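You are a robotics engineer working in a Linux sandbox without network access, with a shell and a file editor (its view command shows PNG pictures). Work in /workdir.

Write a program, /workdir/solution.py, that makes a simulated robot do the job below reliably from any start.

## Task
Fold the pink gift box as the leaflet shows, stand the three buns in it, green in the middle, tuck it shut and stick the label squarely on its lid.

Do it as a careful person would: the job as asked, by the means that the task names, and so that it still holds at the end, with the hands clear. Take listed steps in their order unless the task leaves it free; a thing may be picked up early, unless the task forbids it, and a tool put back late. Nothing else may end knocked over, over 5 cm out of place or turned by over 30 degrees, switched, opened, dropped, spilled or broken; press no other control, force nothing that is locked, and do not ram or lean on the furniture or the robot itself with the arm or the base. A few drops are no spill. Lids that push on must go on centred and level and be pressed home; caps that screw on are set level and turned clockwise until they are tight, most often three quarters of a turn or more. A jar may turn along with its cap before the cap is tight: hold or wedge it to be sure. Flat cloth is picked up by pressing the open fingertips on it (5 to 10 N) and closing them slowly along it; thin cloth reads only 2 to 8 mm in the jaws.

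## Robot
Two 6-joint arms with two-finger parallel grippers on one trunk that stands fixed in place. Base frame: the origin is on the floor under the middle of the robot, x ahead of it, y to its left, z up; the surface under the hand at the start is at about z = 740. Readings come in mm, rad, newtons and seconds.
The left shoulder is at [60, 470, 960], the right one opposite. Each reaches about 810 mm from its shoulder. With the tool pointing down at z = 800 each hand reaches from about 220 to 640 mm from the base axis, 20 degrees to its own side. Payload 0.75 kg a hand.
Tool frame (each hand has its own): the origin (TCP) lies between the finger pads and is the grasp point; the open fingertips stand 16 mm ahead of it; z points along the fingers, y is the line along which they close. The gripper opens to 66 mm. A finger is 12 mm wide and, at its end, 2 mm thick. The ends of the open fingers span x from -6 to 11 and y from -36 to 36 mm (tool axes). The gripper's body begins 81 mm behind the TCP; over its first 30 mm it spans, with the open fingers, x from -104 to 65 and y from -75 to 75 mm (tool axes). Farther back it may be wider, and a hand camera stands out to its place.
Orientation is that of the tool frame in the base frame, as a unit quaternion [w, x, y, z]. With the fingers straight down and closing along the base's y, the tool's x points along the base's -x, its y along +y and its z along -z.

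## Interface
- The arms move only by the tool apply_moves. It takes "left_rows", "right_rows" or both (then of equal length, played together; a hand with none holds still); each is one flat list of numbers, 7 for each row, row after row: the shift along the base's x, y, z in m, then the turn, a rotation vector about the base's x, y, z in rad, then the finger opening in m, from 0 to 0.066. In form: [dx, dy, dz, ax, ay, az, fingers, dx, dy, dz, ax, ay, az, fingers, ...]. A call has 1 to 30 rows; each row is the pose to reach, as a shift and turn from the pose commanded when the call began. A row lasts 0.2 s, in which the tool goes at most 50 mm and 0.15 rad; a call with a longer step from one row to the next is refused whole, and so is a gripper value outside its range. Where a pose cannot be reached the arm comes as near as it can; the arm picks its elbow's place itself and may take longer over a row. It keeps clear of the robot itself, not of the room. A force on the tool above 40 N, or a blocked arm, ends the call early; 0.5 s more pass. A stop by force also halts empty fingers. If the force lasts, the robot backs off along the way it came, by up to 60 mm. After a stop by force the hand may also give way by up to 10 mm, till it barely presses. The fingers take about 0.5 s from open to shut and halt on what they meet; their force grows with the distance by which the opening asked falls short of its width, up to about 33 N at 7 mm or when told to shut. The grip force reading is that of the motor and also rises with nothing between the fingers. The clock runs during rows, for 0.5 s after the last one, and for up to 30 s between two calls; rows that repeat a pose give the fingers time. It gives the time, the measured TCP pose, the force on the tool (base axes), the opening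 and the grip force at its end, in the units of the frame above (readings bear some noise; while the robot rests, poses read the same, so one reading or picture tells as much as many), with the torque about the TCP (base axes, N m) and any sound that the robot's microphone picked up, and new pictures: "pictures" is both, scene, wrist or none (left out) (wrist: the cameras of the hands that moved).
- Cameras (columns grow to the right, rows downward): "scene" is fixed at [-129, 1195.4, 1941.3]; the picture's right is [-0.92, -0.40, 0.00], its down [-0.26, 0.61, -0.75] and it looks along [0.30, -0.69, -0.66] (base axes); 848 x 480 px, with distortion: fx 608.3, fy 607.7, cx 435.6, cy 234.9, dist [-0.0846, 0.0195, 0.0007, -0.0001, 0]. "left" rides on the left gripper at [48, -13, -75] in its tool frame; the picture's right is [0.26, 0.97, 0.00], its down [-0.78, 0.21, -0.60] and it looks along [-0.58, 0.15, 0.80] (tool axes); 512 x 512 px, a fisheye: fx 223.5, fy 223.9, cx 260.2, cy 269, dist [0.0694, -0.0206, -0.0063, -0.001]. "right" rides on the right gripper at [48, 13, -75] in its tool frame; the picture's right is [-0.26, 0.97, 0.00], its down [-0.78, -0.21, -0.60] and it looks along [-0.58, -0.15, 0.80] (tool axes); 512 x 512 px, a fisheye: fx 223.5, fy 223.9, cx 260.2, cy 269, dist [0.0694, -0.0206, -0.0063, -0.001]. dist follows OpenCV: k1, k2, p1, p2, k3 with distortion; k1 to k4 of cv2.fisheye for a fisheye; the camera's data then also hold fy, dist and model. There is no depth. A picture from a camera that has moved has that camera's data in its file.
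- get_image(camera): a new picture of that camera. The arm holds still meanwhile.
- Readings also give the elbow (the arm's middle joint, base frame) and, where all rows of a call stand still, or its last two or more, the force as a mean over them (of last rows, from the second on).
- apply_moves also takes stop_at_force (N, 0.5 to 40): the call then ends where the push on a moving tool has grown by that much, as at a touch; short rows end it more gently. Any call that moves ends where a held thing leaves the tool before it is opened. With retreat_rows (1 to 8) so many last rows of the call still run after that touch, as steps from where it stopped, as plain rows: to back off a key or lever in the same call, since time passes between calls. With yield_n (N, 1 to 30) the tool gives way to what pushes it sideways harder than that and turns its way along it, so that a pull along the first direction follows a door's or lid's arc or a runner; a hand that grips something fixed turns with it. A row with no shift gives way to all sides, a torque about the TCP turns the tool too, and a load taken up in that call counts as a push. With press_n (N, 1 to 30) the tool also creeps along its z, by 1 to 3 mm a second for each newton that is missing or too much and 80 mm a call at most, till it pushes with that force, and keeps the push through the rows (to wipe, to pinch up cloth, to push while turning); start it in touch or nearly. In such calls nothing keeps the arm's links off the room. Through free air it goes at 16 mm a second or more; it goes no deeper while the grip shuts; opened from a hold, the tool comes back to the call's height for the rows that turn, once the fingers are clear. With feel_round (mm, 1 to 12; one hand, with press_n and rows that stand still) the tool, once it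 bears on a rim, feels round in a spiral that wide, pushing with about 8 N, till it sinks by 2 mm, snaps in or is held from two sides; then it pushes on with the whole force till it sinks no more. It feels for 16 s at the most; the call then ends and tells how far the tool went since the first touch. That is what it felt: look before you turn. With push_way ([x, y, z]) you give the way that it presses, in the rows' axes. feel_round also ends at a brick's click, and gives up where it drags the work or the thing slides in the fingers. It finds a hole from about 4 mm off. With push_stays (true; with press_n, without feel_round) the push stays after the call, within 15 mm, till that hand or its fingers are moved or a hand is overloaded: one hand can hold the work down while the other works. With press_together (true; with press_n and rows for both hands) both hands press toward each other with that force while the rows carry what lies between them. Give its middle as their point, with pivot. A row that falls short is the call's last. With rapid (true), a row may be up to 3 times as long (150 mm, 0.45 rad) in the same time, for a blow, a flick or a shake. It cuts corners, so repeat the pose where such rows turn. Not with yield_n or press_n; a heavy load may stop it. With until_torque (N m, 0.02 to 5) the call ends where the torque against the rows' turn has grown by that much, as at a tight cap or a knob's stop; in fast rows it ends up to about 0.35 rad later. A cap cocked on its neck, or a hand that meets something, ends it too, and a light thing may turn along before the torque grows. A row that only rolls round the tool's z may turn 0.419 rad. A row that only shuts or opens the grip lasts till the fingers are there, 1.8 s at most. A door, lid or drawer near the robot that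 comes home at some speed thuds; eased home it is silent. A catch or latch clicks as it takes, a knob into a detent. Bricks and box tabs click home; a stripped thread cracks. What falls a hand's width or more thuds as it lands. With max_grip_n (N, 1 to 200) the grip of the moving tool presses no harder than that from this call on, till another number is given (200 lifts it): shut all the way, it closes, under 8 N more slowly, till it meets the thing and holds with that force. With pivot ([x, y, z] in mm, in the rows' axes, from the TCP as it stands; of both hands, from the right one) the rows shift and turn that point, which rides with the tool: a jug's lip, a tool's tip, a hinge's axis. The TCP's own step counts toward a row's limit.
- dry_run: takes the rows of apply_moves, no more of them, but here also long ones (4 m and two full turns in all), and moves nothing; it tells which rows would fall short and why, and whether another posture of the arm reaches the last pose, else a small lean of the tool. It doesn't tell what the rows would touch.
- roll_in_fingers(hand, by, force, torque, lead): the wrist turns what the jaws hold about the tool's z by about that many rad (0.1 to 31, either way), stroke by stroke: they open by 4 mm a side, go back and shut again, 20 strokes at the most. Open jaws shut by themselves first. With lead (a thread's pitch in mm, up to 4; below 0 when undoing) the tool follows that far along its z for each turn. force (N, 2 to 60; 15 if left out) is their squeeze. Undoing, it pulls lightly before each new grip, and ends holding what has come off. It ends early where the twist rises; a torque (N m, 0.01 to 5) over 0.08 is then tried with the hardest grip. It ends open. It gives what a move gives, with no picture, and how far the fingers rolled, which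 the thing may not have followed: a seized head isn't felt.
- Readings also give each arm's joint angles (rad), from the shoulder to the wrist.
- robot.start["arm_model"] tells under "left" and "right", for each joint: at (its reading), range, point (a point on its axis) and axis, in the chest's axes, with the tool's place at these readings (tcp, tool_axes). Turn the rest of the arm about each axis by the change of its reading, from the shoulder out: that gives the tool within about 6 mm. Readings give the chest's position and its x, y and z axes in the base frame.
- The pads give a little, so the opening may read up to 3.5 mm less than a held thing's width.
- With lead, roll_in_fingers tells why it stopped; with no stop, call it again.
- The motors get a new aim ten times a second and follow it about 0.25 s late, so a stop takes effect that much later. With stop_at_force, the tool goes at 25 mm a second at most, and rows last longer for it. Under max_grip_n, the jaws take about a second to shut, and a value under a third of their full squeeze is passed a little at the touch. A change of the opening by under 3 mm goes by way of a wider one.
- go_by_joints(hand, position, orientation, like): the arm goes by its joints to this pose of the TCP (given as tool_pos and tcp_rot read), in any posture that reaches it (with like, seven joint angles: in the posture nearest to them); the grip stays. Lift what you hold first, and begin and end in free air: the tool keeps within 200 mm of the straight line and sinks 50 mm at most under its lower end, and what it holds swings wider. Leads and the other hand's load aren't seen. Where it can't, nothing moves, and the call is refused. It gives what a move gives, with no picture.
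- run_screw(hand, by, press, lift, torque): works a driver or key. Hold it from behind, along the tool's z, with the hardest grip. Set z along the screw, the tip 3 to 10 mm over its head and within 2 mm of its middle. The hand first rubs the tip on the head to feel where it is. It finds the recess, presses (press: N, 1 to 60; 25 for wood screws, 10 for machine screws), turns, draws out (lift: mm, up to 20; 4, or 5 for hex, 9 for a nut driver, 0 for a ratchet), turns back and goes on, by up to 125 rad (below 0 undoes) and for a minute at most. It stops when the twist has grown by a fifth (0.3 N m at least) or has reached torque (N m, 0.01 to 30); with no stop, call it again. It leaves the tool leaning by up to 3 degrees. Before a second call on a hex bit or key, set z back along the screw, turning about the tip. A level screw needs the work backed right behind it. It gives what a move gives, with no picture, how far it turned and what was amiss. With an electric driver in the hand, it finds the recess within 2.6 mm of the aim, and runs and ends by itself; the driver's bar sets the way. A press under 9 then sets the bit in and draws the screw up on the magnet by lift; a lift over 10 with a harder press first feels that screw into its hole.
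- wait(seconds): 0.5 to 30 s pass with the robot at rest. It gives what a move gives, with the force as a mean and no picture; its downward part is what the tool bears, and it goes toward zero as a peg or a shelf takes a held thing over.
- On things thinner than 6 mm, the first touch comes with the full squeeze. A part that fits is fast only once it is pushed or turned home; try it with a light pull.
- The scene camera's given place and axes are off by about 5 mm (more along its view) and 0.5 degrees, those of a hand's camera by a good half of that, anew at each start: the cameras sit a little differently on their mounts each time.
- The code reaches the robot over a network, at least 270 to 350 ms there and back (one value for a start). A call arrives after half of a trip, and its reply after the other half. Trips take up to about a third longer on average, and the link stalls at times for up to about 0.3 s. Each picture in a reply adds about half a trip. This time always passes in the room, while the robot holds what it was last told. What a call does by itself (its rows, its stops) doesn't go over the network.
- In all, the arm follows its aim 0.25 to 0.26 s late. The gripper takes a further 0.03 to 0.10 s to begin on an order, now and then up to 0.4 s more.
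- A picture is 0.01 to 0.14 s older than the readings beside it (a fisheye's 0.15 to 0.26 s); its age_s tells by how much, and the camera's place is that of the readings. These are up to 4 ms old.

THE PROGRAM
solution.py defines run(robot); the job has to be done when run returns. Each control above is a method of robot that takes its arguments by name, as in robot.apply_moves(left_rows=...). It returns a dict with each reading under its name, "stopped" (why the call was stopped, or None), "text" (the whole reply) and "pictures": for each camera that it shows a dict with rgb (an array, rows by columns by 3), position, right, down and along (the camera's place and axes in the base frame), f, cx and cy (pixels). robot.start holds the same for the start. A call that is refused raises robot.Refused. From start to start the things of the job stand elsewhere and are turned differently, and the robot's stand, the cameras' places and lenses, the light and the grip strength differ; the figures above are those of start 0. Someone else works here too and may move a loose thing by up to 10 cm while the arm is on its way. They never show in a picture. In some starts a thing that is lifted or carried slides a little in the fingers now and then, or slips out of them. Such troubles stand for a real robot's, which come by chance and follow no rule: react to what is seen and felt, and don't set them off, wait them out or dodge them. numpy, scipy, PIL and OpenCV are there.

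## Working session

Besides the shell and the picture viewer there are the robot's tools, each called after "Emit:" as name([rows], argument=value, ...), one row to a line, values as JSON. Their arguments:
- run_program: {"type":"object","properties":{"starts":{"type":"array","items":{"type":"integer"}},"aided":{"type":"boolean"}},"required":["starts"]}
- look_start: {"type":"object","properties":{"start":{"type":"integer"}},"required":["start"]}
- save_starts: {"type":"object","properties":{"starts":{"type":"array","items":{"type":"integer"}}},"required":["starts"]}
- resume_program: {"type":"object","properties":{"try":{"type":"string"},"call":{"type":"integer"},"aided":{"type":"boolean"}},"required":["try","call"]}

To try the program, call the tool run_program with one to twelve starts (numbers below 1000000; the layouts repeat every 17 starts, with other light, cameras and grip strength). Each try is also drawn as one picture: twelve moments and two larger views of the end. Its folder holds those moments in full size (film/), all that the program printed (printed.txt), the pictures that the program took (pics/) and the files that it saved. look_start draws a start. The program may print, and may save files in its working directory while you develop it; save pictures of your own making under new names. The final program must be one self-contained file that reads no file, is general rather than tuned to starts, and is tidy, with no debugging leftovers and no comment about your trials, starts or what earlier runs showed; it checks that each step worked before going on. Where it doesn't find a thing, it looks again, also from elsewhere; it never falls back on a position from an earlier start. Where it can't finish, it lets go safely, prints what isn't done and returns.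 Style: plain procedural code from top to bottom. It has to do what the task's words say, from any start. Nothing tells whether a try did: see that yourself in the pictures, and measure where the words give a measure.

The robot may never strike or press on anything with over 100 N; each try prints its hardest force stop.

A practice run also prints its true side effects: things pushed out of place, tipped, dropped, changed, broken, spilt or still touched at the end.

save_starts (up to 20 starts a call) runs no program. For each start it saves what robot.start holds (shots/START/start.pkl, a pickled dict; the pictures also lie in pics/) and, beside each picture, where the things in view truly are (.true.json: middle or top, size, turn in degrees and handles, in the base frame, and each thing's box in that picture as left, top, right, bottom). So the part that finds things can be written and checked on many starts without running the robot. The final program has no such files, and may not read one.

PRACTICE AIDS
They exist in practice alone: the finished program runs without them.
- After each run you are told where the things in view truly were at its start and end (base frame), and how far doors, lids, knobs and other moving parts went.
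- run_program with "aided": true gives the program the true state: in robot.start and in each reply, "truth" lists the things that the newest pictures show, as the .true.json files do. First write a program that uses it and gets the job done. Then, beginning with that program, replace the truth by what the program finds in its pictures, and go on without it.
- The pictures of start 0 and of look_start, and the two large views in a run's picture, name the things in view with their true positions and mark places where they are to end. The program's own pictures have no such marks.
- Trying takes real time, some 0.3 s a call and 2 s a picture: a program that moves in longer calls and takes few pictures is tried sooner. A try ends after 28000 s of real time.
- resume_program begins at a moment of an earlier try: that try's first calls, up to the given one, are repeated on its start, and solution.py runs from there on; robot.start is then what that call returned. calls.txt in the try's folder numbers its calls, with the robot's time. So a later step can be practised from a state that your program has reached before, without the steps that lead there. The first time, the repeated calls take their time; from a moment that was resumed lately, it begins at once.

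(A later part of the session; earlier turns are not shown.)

Emit:
run_program(starts=[19,20,21,22,23,24,25,27,28,30,32,33], aided=true)

```text
start 19: the program ran to its end; ended at 1534 s after 609 calls; force stops 0; side effects: none; picture: runs/071_start19/film.png
truly, at the start (base frame, mm): pink gift box middle [359.0, -28.0, 741.0], turned -58.0 degrees; purple cased bun middle [282.0, 341.0, 759.0], turned -115.0 degrees; green cased bun middle [399.0, 339.0, 759.0], turned -72.0 degrees; purple cased bun middle [620.0, 261.0, 759.0], turned -20.0 degrees; order label middle [520.0, -346.0, 815.0], turned -87.0 degrees; pink gift box front wall middle [291.0, -70.0, 741.0], turned to 0.0 degrees (shut 90.0, open 0.0); pink gift box left front ear middle [227.0, 34.0, 741.0], turned to -0.0 degrees (shut 90.0, open 0.0); pink gift box right front ear middle [357.0, -174.0, 741.0], turned to -0.0 degrees (shut 90.0, open 0.0); pink gift box left back ear middle [361.0, 118.0, 741.0], turned to 0.0 degrees (shut 90.0, open 0.0); pink gift box left lid wing middle [434.0, 153.0, 741.0], turned to 0.0 degrees (shut 90.0, open 0.0); pink gift box left inner wall middle [254.0, 138.0, 741.0], turned to -0.0 degrees (shut 90.0, open 0.0); pink gift box left wall top middle [271.0, 112.0, 741.0], turned to -0.0 degrees (shut 90.0, open 0.0); pink gift box left outer wall middle [288.0, 84.0, 741.0], turned to -0.0 degrees (shut 90.0, open 0.0); pink gift box right outer wall middle [429.0, -140.0, 741.0], turned to -0.0 degrees (shut 90.0, open 0.0); pink gift box back wall middle [427.0, 15.0, 741.0], turned to -0.0 degrees (shut 90.0, open 0.0); pink gift box right wall top middle [446.0, -167.0, 741.0], turned to -0.0 degrees (shut 90.0, open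 0.0)
truly, at the end (base frame, mm): pink gift box middle [338.0, 20.0, 741.0], turned -74.0 degrees; order label middle [354.0, -18.0, 799.0], turned -75.0 degrees; pink gift box left wall top middle [311.0, 116.0, 800.0], turned to 89.4 degrees (shut 90.0, open 0.0); pink gift box left outer wall middle [310.0, 120.0, 771.0], turned to 89.5 degrees (shut 90.0, open 0.0); pink gift box left inner wall middle [312.0, 113.0, 771.0], turned to 89.9 degrees (shut 90.0, open 0.0); pink gift box left lid wing middle [314.0, 109.0, 776.0], turned to 89.6 degrees (shut 90.0, open 0.0); label feeder middle [568.0, -344.0, 777.0], turned -87.0 degrees; pink gift box right wall top middle [364.0, -77.0, 799.0], turned to 92.3 degrees (shut 90.0, open 0.0); pink gift box right front ear middle [334.0, -85.0, 771.0], turned to 89.4 degrees (shut 90.0, open 0.0); pink gift box right outer wall middle [365.0, -80.0, 771.0], turned to 89.5 degrees (shut 90.0, open 0.0); pink gift box right inner wall middle [363.0, -73.0, 771.0], turned to 87.0 degrees (shut 90.0, open 0.0); pink gift box right lid wing middle [363.0, -69.0, 776.0], turned to 89.2 degrees (shut 90.0, open 0.0); pink gift box lid middle [338.0, 20.0, 797.0], turned to 91.6 degrees (shut 90.0, open 0.0); pink gift box back wall middle [387.0, 33.0, 771.0], turned to 91.1 degrees (shut 90.0, open 0.0); pink gift box tuck flap middle [291.0, 7.0, 769.0], turned to 87.9 degrees (shut 90.0, open 0.0); pink gift box front wall middle [286.0, 5.0, 770.0], turned to 85.8 degrees (shut 90.0, open 0.0)
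truly, parts that move: pink gift box front wall turns from 90 (shut) to 0 (open) degrees: 0 at the start, 0 to 148.7 on the way, 85.8 at the end; pink gift box left front ear turns from 90 (shut) to 0 (open) degrees: -0 at the start, -28.6 to 143.6 on the way, 89.4 at the end; pink gift box right front ear turns from 90 (shut) to 0 (open) degrees: -0 at the start, -28.6 to 141.2 on the way, 89.4 at the end; pink gift box left back ear turns from 90 (shut) to 0 (open) degrees: 0 at the start, -16.6 to 142.6 on the way, 89.4 at the end; pink gift box left lid wing turns from 90 (shut) to 0 (open) degrees: 0 at the start, -10.9 to 152.2 on the way, 89.6 at the end; pink gift box left inner wall turns from 90 (shut) to 0 (open) degrees: -0 at the start, -0.1 to 107.9 on the way, 89.9 at the end; pink gift box left wall top turns from 90 (shut) to 0 (open) degrees: -0 at the start, -0.5 to 97.6 on the way, 89.4 at the end; pink gift box left outer wall turns from 90 (shut) to 0 (open) degrees: -0 at the start, -0.1 to 90.4 on the way, 89.5 at the end

start 20: the program ran to its end; ended at 1204 s after 464 calls; force stops 0; side effects: none; picture: runs/071_start20/film.png
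truly, at the start (base frame, mm): pink gift box middle [334.0, 21.0, 741.0], turned -113.0 degrees; purple cased bun middle [291.0, 332.0, 759.0], turned -121.0 degrees; green cased bun middle [414.0, 332.0, 759.0], turned -20.0 degrees; purple cased bun middle [573.0, 296.0, 759.0], turned 41.0 degrees; order label middle [417.0, -360.0, 815.0], turned -84.0 degrees; pink gift box back wall middle [408.0, -11.0, 741.0], turned to -0.0 degrees (shut 90.0, open 0.0); pink gift box right back ear middle [359.0, -123.0, 741.0], turned to 0.0 degrees (shut 90.0, open 0.0); pink gift box right outer wall middle [282.0, -101.0, 741.0], turned to -0.0 degrees (shut 90.0, open 0.0); pink gift box right wall top middle [270.0, -131.0, 741.0], turned to -0.0 degrees (shut 90.0, open 0.0); pink gift box front wall middle [260.0, 52.0, 741.0], turned to 0.0 degrees (shut 90.0, open 0.0); pink gift box lid middle [481.0, -41.0, 741.0], turned to -0.0 degrees (shut 90.0, open 0.0); pink gift box right front ear middle [214.0, -61.0, 741.0], turned to -0.0 degrees (shut 90.0, open 0.0); pink gift box right lid wing middle [437.0, -146.0, 741.0], turned to 0.0 degrees (shut 90.0, open 0.0); pink gift box right inner wall middle [257.0, -160.0, 741.0], turned to -0.0 degrees (shut 90.0, open 0.0); pink gift box left back ear middle [455.0, 103.0, 741.0], turned to 0.0 degrees (shut 90.0, open 0.0); pink gift box left outer wall middle [386.0, 143.0, 741.0], turned to -0.0 degrees (shut 90.0, open 0.0)
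truly, at the end (base frame, mm): order label middle [353.0, -21.0, 799.0], turned -74.0 degrees; label feeder middle [465.0, -356.0, 777.0], turned -84.0 degrees; pink gift box left wall top middle [310.0, 114.0, 800.0], turned to 86.9 degrees (shut 90.0, open 0.0); pink gift box left outer wall middle [309.0, 117.0, 771.0], turned to 89.5 degrees (shut 90.0, open 0.0); pink gift box left inner wall middle [311.0, 110.0, 772.0], turned to 92.4 degrees (shut 90.0, open 0.0); pink gift box left lid wing middle [313.0, 106.0, 776.0], turned to 89.8 degrees (shut 90.0, open 0.0); pink gift box left front ear middle [279.0, 105.0, 771.0], turned to 89.4 degrees (shut 90.0, open 0.0); pink gift box right wall top middle [365.0, -79.0, 800.0], turned to 84.0 degrees (shut 90.0, open 0.0); pink gift box right front ear middle [335.0, -87.0, 771.0], turned to 89.4 degrees (shut 90.0, open 0.0); pink gift box right outer wall middle [366.0, -82.0, 771.0], turned to 89.5 degrees (shut 90.0, open 0.0); pink gift box right inner wall middle [364.0, -75.0, 772.0], turned to 95.2 degrees (shut 90.0, open 0.0); pink gift box right lid wing middle [364.0, -71.0, 776.0], turned to 89.1 degrees (shut 90.0, open 0.0); pink gift box lid middle [338.0, 18.0, 797.0], turned to 91.8 degrees (shut 90.0, open 0.0); pink gift box back wall middle [387.0, 32.0, 771.0], turned to 90.9 degrees (shut 90.0, open 0.0); pink gift box tuck flap middle [291.0, 4.0, 769.0], turned to 87.6 degrees (shut 90.0, open 0.0); pink gift box front wall middle [286.0, 3.0, 770.0], turned to 84.8 degrees (shut 90.0, open 0.0)
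truly, parts that move: pink gift box back wall turns from 90 (shut) to 0 (open) degrees: -0 at the start, -0.4 to 143.6 on the way, 90.9 at the end; pink gift box right back ear turns from 90 (shut) to 0 (open) degrees: 0 at the start, -4.6 to 132.2 on the way, 89.4 at the end; pink gift box right outer wall turns from 90 (shut) to 0 (open) degrees: -0 at the start, -0.2 to 93.2 on the way, 89.5 at the end; pink gift box right wall top turns from 90 (shut) to 0 (open) degrees: -0 at the start, -0.4 to 97.8 on the way, 84 at the end; pink gift box front wall turns from 90 (shut) to 0 (open) degrees: 0 at the start, 0 to 148.4 on the way, 84.8 at the end; pink gift box lid turns from 90 (shut) to 0 (open) degrees: -0 at the start, -4.5 to 91.8 on the way, 91.8 at the end; pink gift box right front ear turns from 90 (shut) to 0 (open) degrees: -0 at the start, -27.8 to 140.9 on the way, 89.4 at the end; pink gift box right lid wing turns from 90 (shut) to 0 (open) degrees: 0 at the start, 0 to 151.2 on the way, 89.1 at the end

start 21: the program ran to its end; ended at 1146 s after 441 calls; force stops 0; side effects: none; picture: runs/071_start21/film.png
truly, at the start (base frame, mm): pink gift box middle [341.0, 26.0, 741.0], turned -123.0 degrees; purple cased bun middle [258.0, 278.0, 759.0], turned -66.0 degrees; green cased bun middle [381.0, 345.0, 759.0], turned -43.0 degrees; purple cased bun middle [499.0, 321.0, 759.0], turned 49.0 degrees; order label middle [452.0, -350.0, 815.0], turned -93.0 degrees; pink gift box right back ear middle [339.0, -120.0, 741.0], turned to 0.0 degrees (shut 90.0, open 0.0); pink gift box back wall middle [408.0, -18.0, 741.0], turned to -0.0 degrees (shut 90.0, open 0.0); pink gift box right outer wall middle [268.0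, -85.0, 741.0], turned to -0.0 degrees (shut 90.0, open 0.0); pink gift box right wall top middle [250.0, -112.0, 741.0], turned to -0.0 degrees (shut 90.0, open 0.0); pink gift box right lid wing middle [412.0, -156.0, 741.0], turned to 0.0 degrees (shut 90.0, open 0.0); pink gift box lid middle [474.0, -62.0, 741.0], turned to -0.0 degrees (shut 90.0, open 0.0); pink gift box right inner wall middle [233.0, -138.0, 741.0], turned to 0.0 degrees (shut 90.0, open 0.0); pink gift box left front ear middle [342.0, 172.0, 741.0], turned to -0.0 degrees (shut 90.0, open 0.0); pink gift box right front ear middle [207.0, -33.0, 741.0], turned to -0.0 degrees (shut 90.0, open 0.0); pink gift box front wall middle [274.0, 70.0, 741.0], turned to 0.0 degrees (shut 90.0, open 0.0); pink gift box left inner wall middle [449.0, 190.0, 741.0], turned to -0.0 degrees (shut 90.0, open 0.0)
truly, at the end (base frame, mm): order label middle [365.0, -55.0, 799.0], turned -73.0 degrees; label feeder middle [500.0, -352.0, 777.0], turned -93.0 degrees; pink gift box right wall top middle [379.0, -113.0, 800.0], turned to 88.8 degrees (shut 90.0, open 0.0); pink gift box right front ear middle [349.0, -122.0, 771.0], turned to 89.4 degrees (shut 90.0, open 0.0); pink gift box right outer wall middle [380.0, -116.0, 771.0], turned to 89.5 degrees (shut 90.0, open 0.0); pink gift box left wall top middle [320.0, 79.0, 800.0], turned to 88.5 degrees (shut 90.0, open 0.0); pink gift box right inner wall middle [378.0, -109.0, 771.0], turned to 90.5 degrees (shut 90.0, open 0.0); pink gift box right lid wing middle [378.0, -105.0, 776.0], turned to 89.9 degrees (shut 90.0, open 0.0); pink gift box left outer wall middle [319.0, 82.0, 771.0], turned to 89.5 degrees (shut 90.0, open 0.0); pink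 gift box left inner wall middle [321.0, 75.0, 772.0], turned to 90.7 degrees (shut 90.0, open 0.0); pink gift box left lid wing middle [323.0, 72.0, 776.0], turned to 88.9 degrees (shut 90.0, open 0.0); pink gift box left front ear middle [291.0, 70.0, 771.0], turned to 89.4 degrees (shut 90.0, open 0.0); pink gift box front wall middle [298.0, -33.0, 770.0], turned to 85.8 degrees (shut 90.0, open 0.0); pink gift box tuck flap middle [303.0, -31.0, 769.0], turned to 88.1 degrees (shut 90.0, open 0.0); pink gift box lid middle [350.0, -17.0, 797.0], turned to 91.3 degrees (shut 90.0, open 0.0); pink gift box back wall middle [398.0, -2.0, 771.0], turned to 91.3 degrees (shut 90.0, open 0.0)
truly, parts that move: pink gift box right back ear turns from 90 (shut) to 0 (open) degrees: 0 at the start, -4.2 to 131.8 on the way, 89.4 at the end; pink gift box back wall turns from 90 (shut) to 0 (open) degrees: -0 at the start, -0.1 to 143.4 on the way, 91.3 at the end; pink gift box right outer wall turns from 90 (shut) to 0 (open) degrees: -0 at the start, -0.8 to 93.1 on the way, 89.5 at the end; pink gift box right wall top turns from 90 (shut) to 0 (open) degrees: -0 at the start, -0 to 90.5 on the way, 88.8 at the end; pink gift box right lid wing turns from 90 (shut) to 0 (open) degrees: 0 at the start, -0.1 to 152.4 on the way, 89.9 at the end; pink gift box lid turns from 90 (shut) to 0 (open) degrees: -0 at the start, -3.9 to 91.4 on the way, 91.3 at the end; pink gift box right inner wall turns from 90 (shut) to 0 (open) degrees: 0 at the start, 0 to 103.1 on the way, 90.5 at the end; pink gift box left front ear turns from 90 (shut) to 0 (open) degrees: -0 at the start, -28.1 to 142.6 on the way, 89.4 at the end

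start 22: the program ran to its end; ended at 1086 s after 432 calls; force stops 0; side effects: none; picture: runs/071_start22/film.png
truly, at the start (base frame, mm): pink gift box middle [374.0, 48.0, 741.0], turned -112.0 degrees; purple cased bun middle [246.0, 246.0, 759.0], turned -75.0 degrees; green cased bun middle [367.0, 338.0, 759.0], turned -13.0 degrees; purple cased bun middle [580.0, 270.0, 759.0], turned 32.0 degrees; order label middle [368.0, -387.0, 815.0], turned -87.0 degrees; pink gift box left front ear middle [345.0, 191.0, 741.0], turned to -0.0 degrees (shut 90.0, open 0.0); pink gift box left wall top middle [435.0, 201.0, 741.0], turned to -0.0 degrees (shut 90.0, open 0.0); pink gift box left inner wall middle [446.0, 230.0, 741.0], turned to -0.0 degrees (shut 90.0, open 0.0); pink gift box left outer wall middle [423.0, 171.0, 741.0], turned to -0.0 degrees (shut 90.0, open 0.0); pink gift box front wall middle [299.0, 77.0, 741.0], turned to 0.0 degrees (shut 90.0, open 0.0); pink gift box left back ear middle [493.0, 133.0, 741.0], turned to 0.0 degrees (shut 90.0, open 0.0); pink gift box back wall middle [449.0, 18.0, 741.0], turned to -0.0 degrees (shut 90.0, open 0.0); pink gift box right front ear middle [256.0, -37.0, 741.0], turned to -0.0 degrees (shut 90.0, open 0.0); pink gift box right outer wall middle [325.0, -76.0, 741.0], turned to -0.0 degrees (shut 90.0, open 0.0); pink gift box right wall top middle [314.0, -106.0, 741.0], turned to -0.0 degrees (shut 90.0, open 0.0); pink gift box right inner wall middle [302.0, -135.0, 741.0], turned to -0.0 degrees (shut 90.0, open 0.0)
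truly, at the end (base frame, mm): order label middle [341.0, -59.0, 799.0], turned -77.0 degrees; label feeder middle [416.0, -384.0, 777.0], turned -87.0 degrees; pink gift box right wall top middle [350.0, -117.0, 799.0], turned to 92.0 degrees (shut 90.0, open 0.0); pink gift box right front ear middle [320.0, -125.0, 770.0], turned to 89.4 degrees (shut 90.0, open 0.0); pink gift box right outer wall middle [351.0, -120.0, 771.0], turned to 89.5 degrees (shut 90.0, open 0.0); pink gift box left wall top middle [300.0, 77.0, 800.0], turned to 87.3 degrees (shut 90.0, open 0.0); pink gift box right inner wall middle [349.0, -113.0, 771.0], turned to 87.3 degrees (shut 90.0, open 0.0); pink gift box right lid wing middle [349.0, -109.0, 776.0], turned to 89.4 degrees (shut 90.0, open 0.0); pink gift box left outer wall middle [299.0, 80.0, 771.0], turned to 89.5 degrees (shut 90.0, open 0.0); pink gift box left inner wall middle [301.0, 73.0, 772.0], turned to 91.9 degrees (shut 90.0, open 0.0); pink gift box left lid wing middle [303.0, 70.0, 776.0], turned to 88.9 degrees (shut 90.0, open 0.0); pink gift box lid middle [325.0, -20.0, 797.0], turned to 91.3 degrees (shut 90.0, open 0.0); pink gift box front wall middle [274.0, -33.0, 770.0], turned to 86.7 degrees (shut 90.0, open 0.0); pink gift box tuck flap middle [278.0, -32.0, 769.0], turned to 88.2 degrees (shut 90.0, open 0.0); pink gift box back wall middle [374.0, -7.0, 771.0], turned to 91.3 degrees (shut 90.0, open 0.0)
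truly, parts that move: pink gift box left front ear turns from 90 (shut) to 0 (open) degrees: -0 at the start, -31.8 to 144.4 on the way, 89.4 at the end; pink gift box left wall top turns from 90 (shut) to 0 (open) degrees: -0 at the start, -0.2 to 97.8 on the way, 87.3 at the end; pink gift box left inner wall turns from 90 (shut) to 0 (open) degrees: -0 at the start, -0.1 to 108.2 on the way, 91.9 at the end; pink gift box left outer wall turns from 90 (shut) to 0 (open) degrees: -0 at the start, -0.1 to 90.4 on the way, 89.5 at the end; pink gift box front wall turns from 90 (shut) to 0 (open) degrees: 0 at the start, 0 to 149.5 on the way, 86.7 at the end; pink gift box left back ear turns from 90 (shut) to 0 (open) degrees: 0 at the start, -15.2 to 141.9 on the way, 89.5 at the end; pink gift box back wall turns from 90 (shut) to 0 (open) degrees: -0 at the start, -0 to 143.4 on the way, 91.3 at the end; pink gift box right front ear turns from 90 (shut) to 0 (open) degrees: -0 at the start, -31.8 to 140.3 on the way, 89.4 at the end

start 23: the program ran to its end; ended at 1207 s after 465 calls; force stops 0; side effects: none; picture: runs/071_start23/film.png
truly, at the start (base frame, mm): pink gift box middle [339.0, 16.0, 741.0], turned -80.0 degrees; purple cased bun middle [305.0, 371.0, 759.0], turned -108.0 degrees; green cased bun middle [403.0, 310.0, 759.0], turned -19.0 degrees; purple cased bun middle [523.0, 255.0, 759.0], turned 15.0 degrees; order label middle [431.0, -343.0, 815.0], turned -87.0 degrees; pink gift box front wall middle [260.0, 3.0, 741.0], turned to 0.0 degrees (shut 90.0, open 0.0); pink gift box right front ear middle [282.0, -118.0, 741.0], turned to -0.0 degrees (shut 90.0, open 0.0); pink gift box right outer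 wall middle [362.0, -114.0, 741.0], turned to -0.0 degrees (shut 90.0, open 0.0); pink gift box right wall top middle [367.0, -146.0, 741.0], turned to -0.0 degrees (shut 90.0, open 0.0); pink gift box back wall middle [419.0, 30.0, 741.0], turned to -0.0 degrees (shut 90.0, open 0.0); pink gift box left front ear middle [240.0, 123.0, 741.0], turned to -0.0 degrees (shut 90.0, open 0.0); pink gift box right back ear middle [438.0, -91.0, 741.0], turned to 0.0 degrees (shut 90.0, open 0.0); pink gift box right inner wall middle [373.0, -177.0, 741.0], turned to -0.0 degrees (shut 90.0, open 0.0); pink gift box left outer wall middle [317.0, 147.0, 741.0], turned to -0.0 degrees (shut 90.0, open 0.0); pink gift box left inner wall middle [306.0, 210.0, 741.0], turned to -0.0 degrees (shut 90.0, open 0.0); pink gift box left wall top middle [311.0, 179.0, 741.0], turned to -0.0 degrees (shut 90.0, open 0.0)
truly, at the end (base frame, mm): order label middle [350.0, -36.0, 799.0], turned -73.0 degrees; label feeder middle [479.0, -341.0, 777.0], turned -87.0 degrees; pink gift box left wall top middle [307.0, 98.0, 800.0], turned to 84.1 degrees (shut 90.0, open 0.0); pink gift box left outer wall middle [306.0, 101.0, 771.0], turned to 89.5 degrees (shut 90.0, open 0.0); pink gift box right wall top middle [366.0, -94.0, 800.0], turned to 87.0 degrees (shut 90.0, open 0.0); pink gift box left inner wall middle [308.0, 94.0, 772.0], turned to 95.2 degrees (shut 90.0, open 0.0); pink gift box left lid wing middle [310.0, 91.0, 776.0], turned to 89.9 degrees (shut 90.0, open 0.0); pink gift box right front ear middle [336.0, -103.0, 770.0], turned to 89.4 degrees (shut 90.0, open 0.0); pink gift box right outer wall middle [367.0, -97.0, 771.0], turned to 89.5 degrees (shut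 90.0, open 0.0); pink gift box right inner wall middle [365.0, -90.0, 772.0], turned to 92.3 degrees (shut 90.0, open 0.0); pink gift box right lid wing middle [364.0, -86.0, 776.0], turned to 89.6 degrees (shut 90.0, open 0.0); pink gift box lid middle [337.0, 2.0, 797.0], turned to 91.5 degrees (shut 90.0, open 0.0); pink gift box back wall middle [385.0, 17.0, 771.0], turned to 91.1 degrees (shut 90.0, open 0.0); pink gift box front wall middle [285.0, -13.0, 770.0], turned to 86.4 degrees (shut 90.0, open 0.0); pink gift box tuck flap middle [290.0, -12.0, 769.0], turned to 87.9 degrees (shut 90.0, open 0.0)
truly, parts that move: pink gift box front wall turns from 90 (shut) to 0 (open) degrees: 0 at the start, 0 to 149.9 on the way, 86.4 at the end; pink gift box right front ear turns from 90 (shut) to 0 (open) degrees: -0 at the start, -33.2 to 141.4 on the way, 89.4 at the end; pink gift box right outer wall turns from 90 (shut) to 0 (open) degrees: -0 at the start, -0.3 to 93.4 on the way, 89.5 at the end; pink gift box right wall top turns from 90 (shut) to 0 (open) degrees: -0 at the start, -0 to 93.5 on the way, 87 at the end; pink gift box back wall turns from 90 (shut) to 0 (open) degrees: -0 at the start, -0.1 to 143.9 on the way, 91.1 at the end; pink gift box left front ear turns from 90 (shut) to 0 (open) degrees: -0 at the start, -33.2 to 143.2 on the way, 89.4 at the end; pink gift box right back ear turns from 90 (shut) to 0 (open) degrees: 0 at the start, -5.8 to 134.9 on the way, 89.4 at the end; pink gift box right inner wall turns from 90 (shut) to 0 (open) degrees: -0 at the start, -0.1 to 109 on the way, 92.3 at the end

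start 24: the program ran to its end; ended at 1131 s after 443 calls; force stops 0; side effects: none; picture: runs/071_start24/film.png
truly, at the start (base frame, mm): pink gift box middle [336.0, -39.0, 741.0], turned -68.0 degrees; purple cased bun middle [241.0, 274.0, 759.0], turned -85.0 degrees; green cased bun middle [509.0, 221.0, 759.0], turned -39.0 degrees; purple cased bun middle [488.0, 335.0, 759.0], turned 23.0 degrees; order label middle [320.0, -385.0, 815.0], turned -100.0 degrees; pink gift box left lid wing middle [441.0, 126.0, 741.0], turned to 0.0 degrees (shut 90.0, open 0.0); pink gift box left back ear middle [363.0, 105.0, 741.0], turned to 0.0 degrees (shut 90.0, open 0.0); pink gift box left inner wall middle [262.0, 143.0, 741.0], turned to -0.0 degrees (shut 90.0, open 0.0); pink gift box left wall top middle [274.0, 114.0, 741.0], turned to -0.0 degrees (shut 90.0, open 0.0); pink gift box left outer wall middle [286.0, 84.0, 741.0], turned to -0.0 degrees (shut 90.0, open 0.0); pink gift box front wall middle [262.0, -69.0, 741.0], turned to 0.0 degrees (shut 90.0, open 0.0); pink gift box right front ear middle [309.0, -182.0, 741.0], turned to -0.0 degrees (shut 90.0, open 0.0); pink gift box lid middle [484.0, 22.0, 741.0], turned to -0.0 degrees (shut 90.0, open 0.0); pink gift box back wall middle [411.0, -8.0, 741.0], turned to -0.0 degrees (shut 90.0, open 0.0); pink gift box tuck flap middle [554.0, 50.0, 741.0], turned to -0.0 degrees (shut 90.0, open 0.0); pink gift box right outer wall middle [386.0, -161.0, 741.0], turned to -0.0 degrees (shut 90.0, open 0.0)
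truly, at the end (base frame, mm): order label middle [361.0, -59.0, 799.0], turned -73.0 degrees; label feeder middle [367.0, -393.0, 777.0], turned -100.0 degrees; pink gift box right wall top middle [374.0, -117.0, 800.0], turned to 88.2 degrees (shut 90.0, open 0.0); pink gift box right front ear middle [344.0, -126.0, 771.0], turned to 89.4 degrees (shut 90.0, open 0.0); pink gift box right outer wall middle [375.0, -120.0, 771.0], turned to 89.5 degrees (shut 90.0, open 0.0); pink gift box right inner wall middle [373.0, -113.0, 772.0], turned to 91.1 degrees (shut 90.0, open 0.0); pink gift box right lid wing middle [373.0, -109.0, 776.0], turned to 89.3 degrees (shut 90.0, open 0.0); pink gift box left wall top middle [315.0, 75.0, 799.0], turned to 91.4 degrees (shut 90.0, open 0.0); pink gift box left outer wall middle [314.0, 78.0, 771.0], turned to 89.5 degrees (shut 90.0, open 0.0); pink gift box left inner wall middle [316.0, 71.0, 771.0], turned to 87.9 degrees (shut 90.0, open 0.0); pink gift box left lid wing middle [318.0, 68.0, 776.0], turned to 88.9 degrees (shut 90.0, open 0.0); pink gift box left front ear middle [285.0, 66.0, 771.0], turned to 89.4 degrees (shut 90.0, open 0.0); pink gift box front wall middle [293.0, -37.0, 770.0], turned to 85.8 degrees (shut 90.0, open 0.0); pink gift box tuck flap middle [298.0, -35.0, 769.0], turned to 88.1 degrees (shut 90.0, open 0.0); pink gift box lid middle [345.0, -21.0, 797.0], turned to 91.3 degrees (shut 90.0, open 0.0); pink gift box back wall middle [393.0, -6.0, 771.0], turned to 91.3 degrees (shut 90.0, open 0.0)
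truly, parts that move: pink gift box left lid wing turns from 90 (shut) to 0 (open) degrees: 0 at the start, -10.9 to 150.4 on the way, 88.9 at the end; pink gift box left back ear turns from 90 (shut) to 0 (open) degrees: 0 at the start, -17.9 to 142.6 on the way, 89.5 at the end; pink gift box left inner wall turns from 90 (shut) to 0 (open) degrees: -0 at the start, -0.1 to 108.7 on the way, 87.9 at the end; pink gift box left wall top turns from 90 (shut) to 0 (open) degrees: -0 at the start, -0.3 to 98.1 on the way, 91.4 at the end; pink gift box left outer wall turns from 90 (shut) to 0 (open) degrees: -0 at the start, -0.1 to 90.4 on the way, 89.5 at the end; pink gift box front wall turns from 90 (shut) to 0 (open) degrees: 0 at the start, 0 to 149.2 on the way, 85.8 at the end; pink gift box right front ear turns from 90 (shut) to 0 (open) degrees: -0 at the start, -30.4 to 139.3 on the way, 89.4 at the end; pink gift box lid turns from 90 (shut) to 0 (open) degrees: -0 at the start, -5 to 91.4 on the way, 91.3 at the end

start 25: the program ran to its end; ended at 1106 s after 430 calls; force stops 0; side effects: none; picture: runs/071_start25/film.png
truly, at the start (base frame, mm): pink gift box middle [335.0, -20.0, 741.0], turned -58.0 degrees; purple cased bun middle [325.0, 218.0, 759.0], turned -51.0 degrees; green cased bun middle [398.0, 338.0, 759.0], turned -29.0 degrees; purple cased bun middle [555.0, 278.0, 759.0], turned 3.0 degrees; order label middle [415.0, -384.0, 815.0], turned -81.0 degrees; pink gift box right outer wall middle [405.0, -133.0, 741.0], turned to -0.0 degrees (shut 90.0, open 0.0); pink gift box front wall middle [267.0, -62.0, 741.0], turned to 0.0 degrees (shut 90.0, open 0.0); pink gift box right front ear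 middle [332.0, -166.0, 741.0], turned to -0.0 degrees (shut 90.0, open 0.0); pink gift box right wall top middle [422.0, -160.0, 741.0], turned to -0.0 degrees (shut 90.0, open 0.0); pink gift box back wall middle [404.0, 22.0, 741.0], turned to -0.0 degrees (shut 90.0, open 0.0); pink gift box right back ear middle [467.0, -83.0, 741.0], turned to 0.0 degrees (shut 90.0, open 0.0); pink gift box left lid wing middle [412.0, 160.0, 741.0], turned to 0.0 degrees (shut 90.0, open 0.0); pink gift box right inner wall middle [438.0, -187.0, 741.0], turned to -0.0 degrees (shut 90.0, open 0.0); pink gift box left back ear middle [339.0, 126.0, 741.0], turned to 0.0 degrees (shut 90.0, open 0.0); pink gift box left front ear middle [204.0, 43.0, 741.0], turned to -0.0 degrees (shut 90.0, open 0.0); pink gift box right lid wing middle [531.0, -32.0, 741.0], turned to 0.0 degrees (shut 90.0, open 0.0)
truly, at the end (base frame, mm): order label middle [365.0, -51.0, 799.0], turned -73.0 degrees; label feeder middle [463.0, -377.0, 777.0], turned -81.0 degrees; pink gift box right wall top middle [379.0, -110.0, 800.0], turned to 88.1 degrees (shut 90.0, open 0.0); pink gift box right front ear middle [349.0, -119.0, 771.0], turned to 89.4 degrees (shut 90.0, open 0.0); pink gift box right outer wall middle [380.0, -113.0, 771.0], turned to 89.5 degrees (shut 90.0, open 0.0); pink gift box left wall top middle [318.0, 81.0, 800.0], turned to 88.2 degrees (shut 90.0, open 0.0); pink gift box right inner wall middle [378.0, -106.0, 772.0], turned to 91.2 degrees (shut 90.0, open 0.0); pink gift box right lid wing middle [378.0, -102.0, 776.0], turned to 89.1 degrees (shut 90.0, open 0.0); pink gift box left outer wall middle [317.0, 84.0, 771.0], turned to 89.5 degrees (shut 90.0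, open 0.0); pink gift box left inner wall middle [319.0, 77.0, 772.0], turned to 91.1 degrees (shut 90.0, open 0.0); pink gift box left lid wing middle [321.0, 74.0, 776.0], turned to 88.9 degrees (shut 90.0, open 0.0); pink gift box front wall middle [297.0, -31.0, 770.0], turned to 85.1 degrees (shut 90.0, open 0.0); pink gift box tuck flap middle [302.0, -29.0, 769.0], turned to 87.8 degrees (shut 90.0, open 0.0); pink gift box lid middle [349.0, -14.0, 797.0], turned to 91.6 degrees (shut 90.0, open 0.0); pink gift box back wall middle [397.0, 1.0, 771.0], turned to 91.1 degrees (shut 90.0, open 0.0)
truly, parts that move: pink gift box right outer wall turns from 90 (shut) to 0 (open) degrees: -0 at the start, -0.6 to 93.4 on the way, 89.5 at the end; pink gift box front wall turns from 90 (shut) to 0 (open) degrees: 0 at the start, 0 to 148.8 on the way, 85.1 at the end; pink gift box right front ear turns from 90 (shut) to 0 (open) degrees: -0 at the start, -28.8 to 142.3 on the way, 89.4 at the end; pink gift box right wall top turns from 90 (shut) to 0 (open) degrees: -0 at the start, -0 to 98 on the way, 88.1 at the end; pink gift box back wall turns from 90 (shut) to 0 (open) degrees: -0 at the start, -0.1 to 144 on the way, 91.1 at the end; pink gift box right back ear turns from 90 (shut) to 0 (open) degrees: 0 at the start, -5.9 to 133.5 on the way, 89.4 at the end; pink gift box left lid wing turns from 90 (shut) to 0 (open) degrees: 0 at the start, -12 to 150.2 on the way, 88.9 at the end; pink gift box right inner wall turns from 90 (shut) to 0 (open) degrees: -0 at the start, -0.1 to 107.5 on the way, 91.2 at the end

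start 27: the program ran to its end; ended at 1091 s after 425 calls; force stops 0; side effects: none; picture: runs/071_start27/film.png
truly, at the start (base frame, mm): pink gift box middle [363.0, 11.0, 741.0], turned -58.0 degrees; purple cased bun middle [266.0, 315.0, 759.0], turned -114.0 degrees; green cased bun middle [395.0, 295.0, 759.0], turned -13.0 degrees; purple cased bun middle [519.0, 283.0, 759.0], turned 43.0 degrees; order label middle [502.0, -403.0, 815.0], turned -58.0 degrees; pink gift box front wall middle [295.0, -32.0, 741.0], turned to 0.0 degrees (shut 90.0, open 0.0); pink gift box right front ear middle [361.0, -135.0, 741.0], turned to -0.0 degrees (shut 90.0, open 0.0); pink gift box right outer wall middle [433.0, -101.0, 741.0], turned to -0.0 degrees (shut 90.0, open 0.0); pink gift box back wall middle [431.0, 54.0, 741.0], turned to -0.0 degrees (shut 90.0, open 0.0); pink gift box right wall top middle [451.0, -128.0, 741.0], turned to -0.0 degrees (shut 90.0, open 0.0); pink gift box right back ear middle [495.0, -50.0, 741.0], turned to 0.0 degrees (shut 90.0, open 0.0); pink gift box right inner wall middle [468.0, -155.0, 741.0], turned to -0.0 degrees (shut 90.0, open 0.0); pink gift box left front ear middle [230.0, 72.0, 741.0], turned to -0.0 degrees (shut 90.0, open 0.0); pink gift box left outer wall middle [292.0, 123.0, 741.0], turned to -0.0 degrees (shut 90.0, open 0.0); pink gift box left back ear middle [364.0, 157.0, 741.0], turned to 0.0 degrees (shut 90.0, open 0.0); pink gift box lid middle [498.0, 96.0, 741.0], turned to -0.0 degrees (shut 90.0, open 0.0)
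truly, at the end (base frame, mm): order label middle [358.0, -40.0, 799.0], turned -75.0 degrees; label feeder middle [543.0, -377.0, 777.0], turned -58.0 degrees; pink gift box right wall top middle [371.0, -99.0, 800.0], turned to 89.0 degrees (shut 90.0, open 0.0); pink gift box right front ear middle [341.0, -107.0, 771.0], turned to 89.4 degrees (shut 90.0, open 0.0); pink gift box left wall top middle [318.0, 94.0, 800.0], turned to 84.6 degrees (shut 90.0, open 0.0); pink gift box right outer wall middle [372.0, -102.0, 771.0], turned to 89.5 degrees (shut 90.0, open 0.0); pink gift box right inner wall middle [370.0, -96.0, 771.0], turned to 90.3 degrees (shut 90.0, open 0.0); pink gift box right lid wing middle [370.0, -91.0, 776.0], turned to 89.6 degrees (shut 90.0, open 0.0); pink gift box left outer wall middle [317.0, 97.0, 771.0], turned to 89.5 degrees (shut 90.0, open 0.0); pink gift box left inner wall middle [319.0, 90.0, 772.0], turned to 94.7 degrees (shut 90.0, open 0.0); pink gift box left lid wing middle [321.0, 87.0, 776.0], turned to 89.0 degrees (shut 90.0, open 0.0); pink gift box left front ear middle [288.0, 86.0, 771.0], turned to 89.4 degrees (shut 90.0, open 0.0); pink gift box front wall middle [293.0, -17.0, 770.0], turned to 85.5 degrees (shut 90.0, open 0.0); pink gift box lid middle [345.0, -2.0, 797.0], turned to 91.5 degrees (shut 90.0, open 0.0); pink gift box tuck flap middle [297.0, -15.0, 769.0], turned to 88.0 degrees (shut 90.0, open 0.0); pink gift box back wall middle [394.0, 11.0, 771.0], turned to 91.2 degrees (shut 90.0, open 0.0)
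truly, parts that move: pink gift box front wall turns from 90 (shut) to 0 (open) degrees: 0 at the start, 0 to 149 on the way, 85.5 at the end; pink gift box right front ear turns from 90 (shut) to 0 (open) degrees: -0 at the start, -29.9 to 139 on the way, 89.4 at the end; pink gift box right outer wall turns from 90 (shut) to 0 (open) degrees: -0 at the start, -0.3 to 93.1 on the way, 89.5 at the end; pink gift box back wall turns from 90 (shut) to 0 (open) degrees: -0 at the start, -0.1 to 144.6 on the way, 91.2 at the end; pink gift box right wall top turns from 90 (shut) to 0 (open) degrees: -0 at the start, -0 to 98 on the way, 89 at the end; pink gift box right back ear turns from 90 (shut) to 0 (open) degrees: 0 at the start, -19.2 to 133.3 on the way, 89.4 at the end; pink gift box right inner wall turns from 90 (shut) to 0 (open) degrees: -0 at the start, -0.1 to 108.7 on the way, 90.3 at the end; pink gift box left front ear turns from 90 (shut) to 0 (open) degrees: -0 at the start, -29.9 to 143.9 on the way, 89.4 at the end

start 28: the program ran to its end; ended at 1216 s after 467 calls; force stops 0; side effects: none; picture: runs/071_start28/film.png
truly, at the start (base frame, mm): pink gift box middle [353.0, -25.0, 741.0], turned -116.0 degrees; purple cased bun middle [320.0, 222.0, 759.0], turned -67.0 degrees; green cased bun middle [539.0, 208.0, 759.0], turned -63.0 degrees; purple cased bun middle [427.0, 380.0, 759.0], turned 7.0 degrees; order label middle [294.0, -323.0, 815.0], turned -107.0 degrees; pink gift box front wall middle [280.0, 10.0, 741.0], turned to 0.0 degrees (shut 90.0, open 0.0); pink gift box right front ear middle [228.0, -100.0, 741.0], turned to -0.0 degrees (shut 90.0, open 0.0); pink gift box right outer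 wall middle [295.0, -144.0, 741.0], turned to -0.0 degrees (shut 90.0, open 0.0); pink gift box right wall top middle [281.0, -173.0, 741.0], turned to -0.0 degrees (shut 90.0, open 0.0); pink gift box back wall middle [425.0, -60.0, 741.0], turned to -0.0 degrees (shut 90.0, open 0.0); pink gift box left inner wall middle [438.0, 152.0, 741.0], turned to -0.0 degrees (shut 90.0, open 0.0); pink gift box right back ear middle [371.0, -169.0, 741.0], turned to 0.0 degrees (shut 90.0, open 0.0); pink gift box right inner wall middle [267.0, -201.0, 741.0], turned to -0.0 degrees (shut 90.0, open 0.0); pink gift box left front ear middle [335.0, 120.0, 741.0], turned to -0.0 degrees (shut 90.0, open 0.0); pink gift box left wall top middle [425.0, 124.0, 741.0], turned to -0.0 degrees (shut 90.0, open 0.0); pink gift box left outer wall middle [410.0, 94.0, 741.0], turned to -0.0 degrees (shut 90.0, open 0.0)
truly, at the end (base frame, mm): order label middle [363.0, -46.0, 799.0], turned -75.0 degrees; label feeder middle [340.0, -338.0, 777.0], turned -107.0 degrees; pink gift box right wall top middle [375.0, -103.0, 800.0], turned to 89.6 degrees (shut 90.0, open 0.0); pink gift box left wall top middle [321.0, 90.0, 799.0], turned to 92.0 degrees (shut 90.0, open 0.0); pink gift box right front ear middle [345.0, -111.0, 771.0], turned to 89.4 degrees (shut 90.0, open 0.0); pink gift box right outer wall middle [376.0, -106.0, 771.0], turned to 89.5 degrees (shut 90.0, open 0.0); pink gift box left outer wall middle [320.0, 93.0, 771.0], turned to 89.5 degrees (shut 90.0, open 0.0); pink gift box right inner wall middle [374.0, -99.0, 771.0], turned to 89.7 degrees (shut 90.0, open 0.0); pink gift box right lid wing middle [373.0, -95.0, 776.0], turned to 89.9 degrees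 (shut 90.0, open 0.0); pink gift box left inner wall middle [322.0, 86.0, 771.0], turned to 87.3 degrees (shut 90.0, open 0.0); pink gift box left lid wing middle [324.0, 83.0, 776.0], turned to 88.9 degrees (shut 90.0, open 0.0); pink gift box left front ear middle [291.0, 82.0, 771.0], turned to 89.4 degrees (shut 90.0, open 0.0); pink gift box front wall middle [296.0, -21.0, 770.0], turned to 85.4 degrees (shut 90.0, open 0.0); pink gift box tuck flap middle [301.0, -20.0, 769.0], turned to 88.1 degrees (shut 90.0, open 0.0); pink gift box lid middle [348.0, -6.0, 797.0], turned to 91.3 degrees (shut 90.0, open 0.0); pink gift box back wall middle [397.0, 7.0, 771.0], turned to 91.3 degrees (shut 90.0, open 0.0)
truly, parts that move: pink gift box front wall turns from 90 (shut) to 0 (open) degrees: 0 at the start, 0 to 148 on the way, 85.4 at the end; pink gift box right front ear turns from 90 (shut) to 0 (open) degrees: -0 at the start, -27.7 to 141 on the way, 89.4 at the end; pink gift box right outer wall turns from 90 (shut) to 0 (open) degrees: -0 at the start, -1.5 to 93.1 on the way, 89.5 at the end; pink gift box right wall top turns from 90 (shut) to 0 (open) degrees: -0 at the start, -0.4 to 96.8 on the way, 89.6 at the end; pink gift box back wall turns from 90 (shut) to 0 (open) degrees: -0 at the start, -0.2 to 143.6 on the way, 91.3 at the end; pink gift box left inner wall turns from 90 (shut) to 0 (open) degrees: -0 at the start, -0.1 to 107.2 on the way, 87.3 at the end; pink gift box right back ear turns from 90 (shut) to 0 (open) degrees: 0 at the start, -5.6 to 135.1 on the way, 89.4 at the end; pink gift box right inner wall turns from 90 (shut) to 0 (open) degrees: -0 at the start, -0 to 108.1 on the way, 89.7 at the end

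start 30: the program ran to its end; ended at 1354 s after 528 calls; force stops 0; side effects: none; picture: runs/071_start30/film.png
truly, at the start (base frame, mm): pink gift box middle [329.0, -10.0, 741.0], turned -91.0 degrees; purple cased bun middle [317.0, 340.0, 759.0], turned -96.0 degrees; green cased bun middle [407.0, 286.0, 759.0], turned -58.0 degrees; purple cased bun middle [541.0, 355.0, 759.0], turned 31.0 degrees; order label middle [541.0, -348.0, 815.0], turned -105.0 degrees; pink gift box back wall middle [410.0, -12.0, 741.0], turned to -0.0 degrees (shut 90.0, open 0.0); pink gift box right outer wall middle [327.0, -142.0, 741.0], turned to -0.0 degrees (shut 90.0, open 0.0); pink gift box right back ear middle [406.0, -134.0, 741.0], turned to 0.0 degrees (shut 90.0, open 0.0); pink gift box front wall middle [249.0, -8.0, 741.0], turned to 0.0 degrees (shut 90.0, open 0.0); pink gift box right wall top middle [326.0, -175.0, 741.0], turned to -0.0 degrees (shut 90.0, open 0.0); pink gift box right front ear middle [248.0, -131.0, 741.0], turned to -0.0 degrees (shut 90.0, open 0.0); pink gift box right inner wall middle [325.0, -206.0, 741.0], turned to -0.0 degrees (shut 90.0, open 0.0); pink gift box lid middle [489.0, -13.0, 741.0], turned to -0.0 degrees (shut 90.0, open 0.0); pink gift box right lid wing middle [487.0, -126.0, 741.0], turned to 0.0 degrees (shut 90.0, open 0.0); pink gift box left back ear middle [411.0, 111.0, 741.0], turned to 0.0 degrees (shut 90.0, open 0.0); pink gift box left outer wall middle [332.0, 123.0, 741.0], turned to -0.0 degrees (shut 90.0, open 0.0)
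truly, at the end (base frame, mm): order label middle [332.0, -26.0, 799.0], turned -74.0 degrees; pink gift box left wall top middle [286.0, 108.0, 799.0], turned to 90.9 degrees (shut 90.0, open 0.0); pink gift box left outer wall middle [285.0, 112.0, 771.0], turned to 89.5 degrees (shut 90.0, open 0.0); pink gift box left inner wall middle [287.0, 105.0, 771.0], turned to 88.4 degrees (shut 90.0, open 0.0); pink gift box left lid wing middle [290.0, 101.0, 776.0], turned to 89.7 degrees (shut 90.0, open 0.0); pink gift box right wall top middle [344.0, -84.0, 800.0], turned to 87.1 degrees (shut 90.0, open 0.0); pink gift box right front ear middle [314.0, -92.0, 771.0], turned to 89.4 degrees (shut 90.0, open 0.0); pink gift box left front ear middle [256.0, 99.0, 771.0], turned to 89.4 degrees (shut 90.0, open 0.0); pink gift box right outer wall middle [345.0, -87.0, 771.0], turned to 89.5 degrees (shut 90.0, open 0.0); label feeder middle [587.0, -360.0, 777.0], turned -105.0 degrees; pink gift box right inner wall middle [343.0, -80.0, 772.0], turned to 92.2 degrees (shut 90.0, open 0.0); pink gift box right lid wing middle [343.0, -76.0, 776.0], turned to 89.0 degrees (shut 90.0, open 0.0); pink gift box lid middle [316.0, 13.0, 797.0], turned to 91.7 degrees (shut 90.0, open 0.0); pink gift box back wall middle [364.0, 27.0, 771.0], turned to 91.0 degrees (shut 90.0, open 0.0); pink gift box front wall middle [264.0, -3.0, 770.0], turned to 85.6 degrees (shut 90.0, open 0.0); pink gift box tuck flap middle [268.0, -2.0, 769.0], turned to 87.7 degrees (shut 90.0, open 0.0)
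truly, parts that move: pink gift box back wall turns from 90 (shut) to 0 (open) degrees: -0 at the start, -0.1 to 144.5 on the way, 91 at the end; pink gift box right outer wall turns from 90 (shut) to 0 (open) degrees: -0 at the start, -0.3 to 93.8 on the way, 89.5 at the end; pink gift box right back ear turns from 90 (shut) to 0 (open) degrees: 0 at the start, -7.4 to 134.2 on the way, 89.4 at the end; pink gift box front wall turns from 90 (shut) to 0 (open) degrees: 0 at the start, 0 to 149.6 on the way, 85.6 at the end; pink gift box right wall top turns from 90 (shut) to 0 (open) degrees: -0 at the start, -0 to 98.1 on the way, 87.1 at the end; pink gift box right front ear turns from 90 (shut) to 0 (open) degrees: -0 at the start, -32.1 to 143.5 on the way, 89.4 at the end; pink gift box right inner wall turns from 90 (shut) to 0 (open) degrees: -0 at the start, -0.1 to 107.6 on the way, 92.2 at the end; pink gift box lid turns from 90 (shut) to 0 (open) degrees: -0 at the start, -4.7 to 91.7 on the way, 91.7 at the end

start 32: the program ran to its end; ended at 1200 s after 469 calls; force stops 0; side effects: none; picture: runs/071_start32/film.png
truly, at the start (base frame, mm): pink gift box middle [316.0, 14.0, 741.0], turned -55.0 degrees; purple cased bun middle [288.0, 375.0, 759.0], turned -80.0 degrees; green cased bun middle [317.0, 277.0, 759.0], turned -20.0 degrees; purple cased bun middle [577.0, 263.0, 759.0], turned 27.0 degrees; order label middle [319.0, -397.0, 815.0], turned -125.0 degrees; pink gift box front wall middle [250.0, -32.0, 741.0], turned to 0.0 degrees (shut 90.0, open 0.0); pink gift box left lid wing middle [380.0, 199.0, 741.0], turned to 0.0 degrees (shut 90.0, open 0.0); pink gift box left back ear middle [309.0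, 160.0, 741.0], turned to 0.0 degrees (shut 90.0, open 0.0); pink gift box right front ear middle [322.0, -131.0, 741.0], turned to -0.0 degrees (shut 90.0, open 0.0); pink gift box right outer wall middle [392.0, -94.0, 741.0], turned to -0.0 degrees (shut 90.0, open 0.0); pink gift box left inner wall middle [202.0, 174.0, 741.0], turned to -0.0 degrees (shut 90.0, open 0.0); pink gift box back wall middle [381.0, 61.0, 741.0], turned to -0.0 degrees (shut 90.0, open 0.0); pink gift box left wall top middle [220.0, 149.0, 741.0], turned to -0.0 degrees (shut 90.0, open 0.0); pink gift box left front ear middle [180.0, 68.0, 741.0], turned to -0.0 degrees (shut 90.0, open 0.0); pink gift box left outer wall middle [239.0, 122.0, 741.0], turned to -0.0 degrees (shut 90.0, open 0.0); pink gift box right wall top middle [411.0, -120.0, 741.0], turned to -0.0 degrees (shut 90.0, open 0.0)
truly, at the end (base frame, mm): pink gift box middle [349.0, -23.0, 741.0], turned -73.0 degrees; order label middle [362.0, -57.0, 799.0], turned -73.0 degrees; label feeder middle [358.0, -424.0, 777.0], turned -125.0 degrees; pink gift box right wall top middle [378.0, -119.0, 800.0], turned to 84.7 degrees (shut 90.0, open 0.0); pink gift box right front ear middle [348.0, -128.0, 771.0], turned to 89.4 degrees (shut 90.0, open 0.0); pink gift box right outer wall middle [379.0, -122.0, 771.0], turned to 89.5 degrees (shut 90.0, open 0.0); pink gift box right inner wall middle [377.0, -115.0, 772.0], turned to 94.5 degrees (shut 90.0, open 0.0); pink gift box right lid wing middle [376.0, -111.0, 776.0], turned to 89.0 degrees (shut 90.0, open 0.0); pink gift box left wall top middle [320.0, 73.0, 799.0], turned to 93.1 degrees (shut 90.0, open 0.0); pink gift box left outer wall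 middle [319.0, 76.0, 771.0], turned to 89.5 degrees (shut 90.0, open 0.0); pink gift box left inner wall middle [321.0, 69.0, 771.0], turned to 86.2 degrees (shut 90.0, open 0.0); pink gift box left lid wing middle [323.0, 66.0, 776.0], turned to 88.9 degrees (shut 90.0, open 0.0); pink gift box left front ear middle [289.0, 64.0, 771.0], turned to 89.4 degrees (shut 90.0, open 0.0); pink gift box front wall middle [297.0, -39.0, 770.0], turned to 84.7 degrees (shut 90.0, open 0.0); pink gift box tuck flap middle [302.0, -37.0, 769.0], turned to 88.1 degrees (shut 90.0, open 0.0); pink gift box lid middle [349.0, -23.0, 797.0], turned to 91.4 degrees (shut 90.0, open 0.0)
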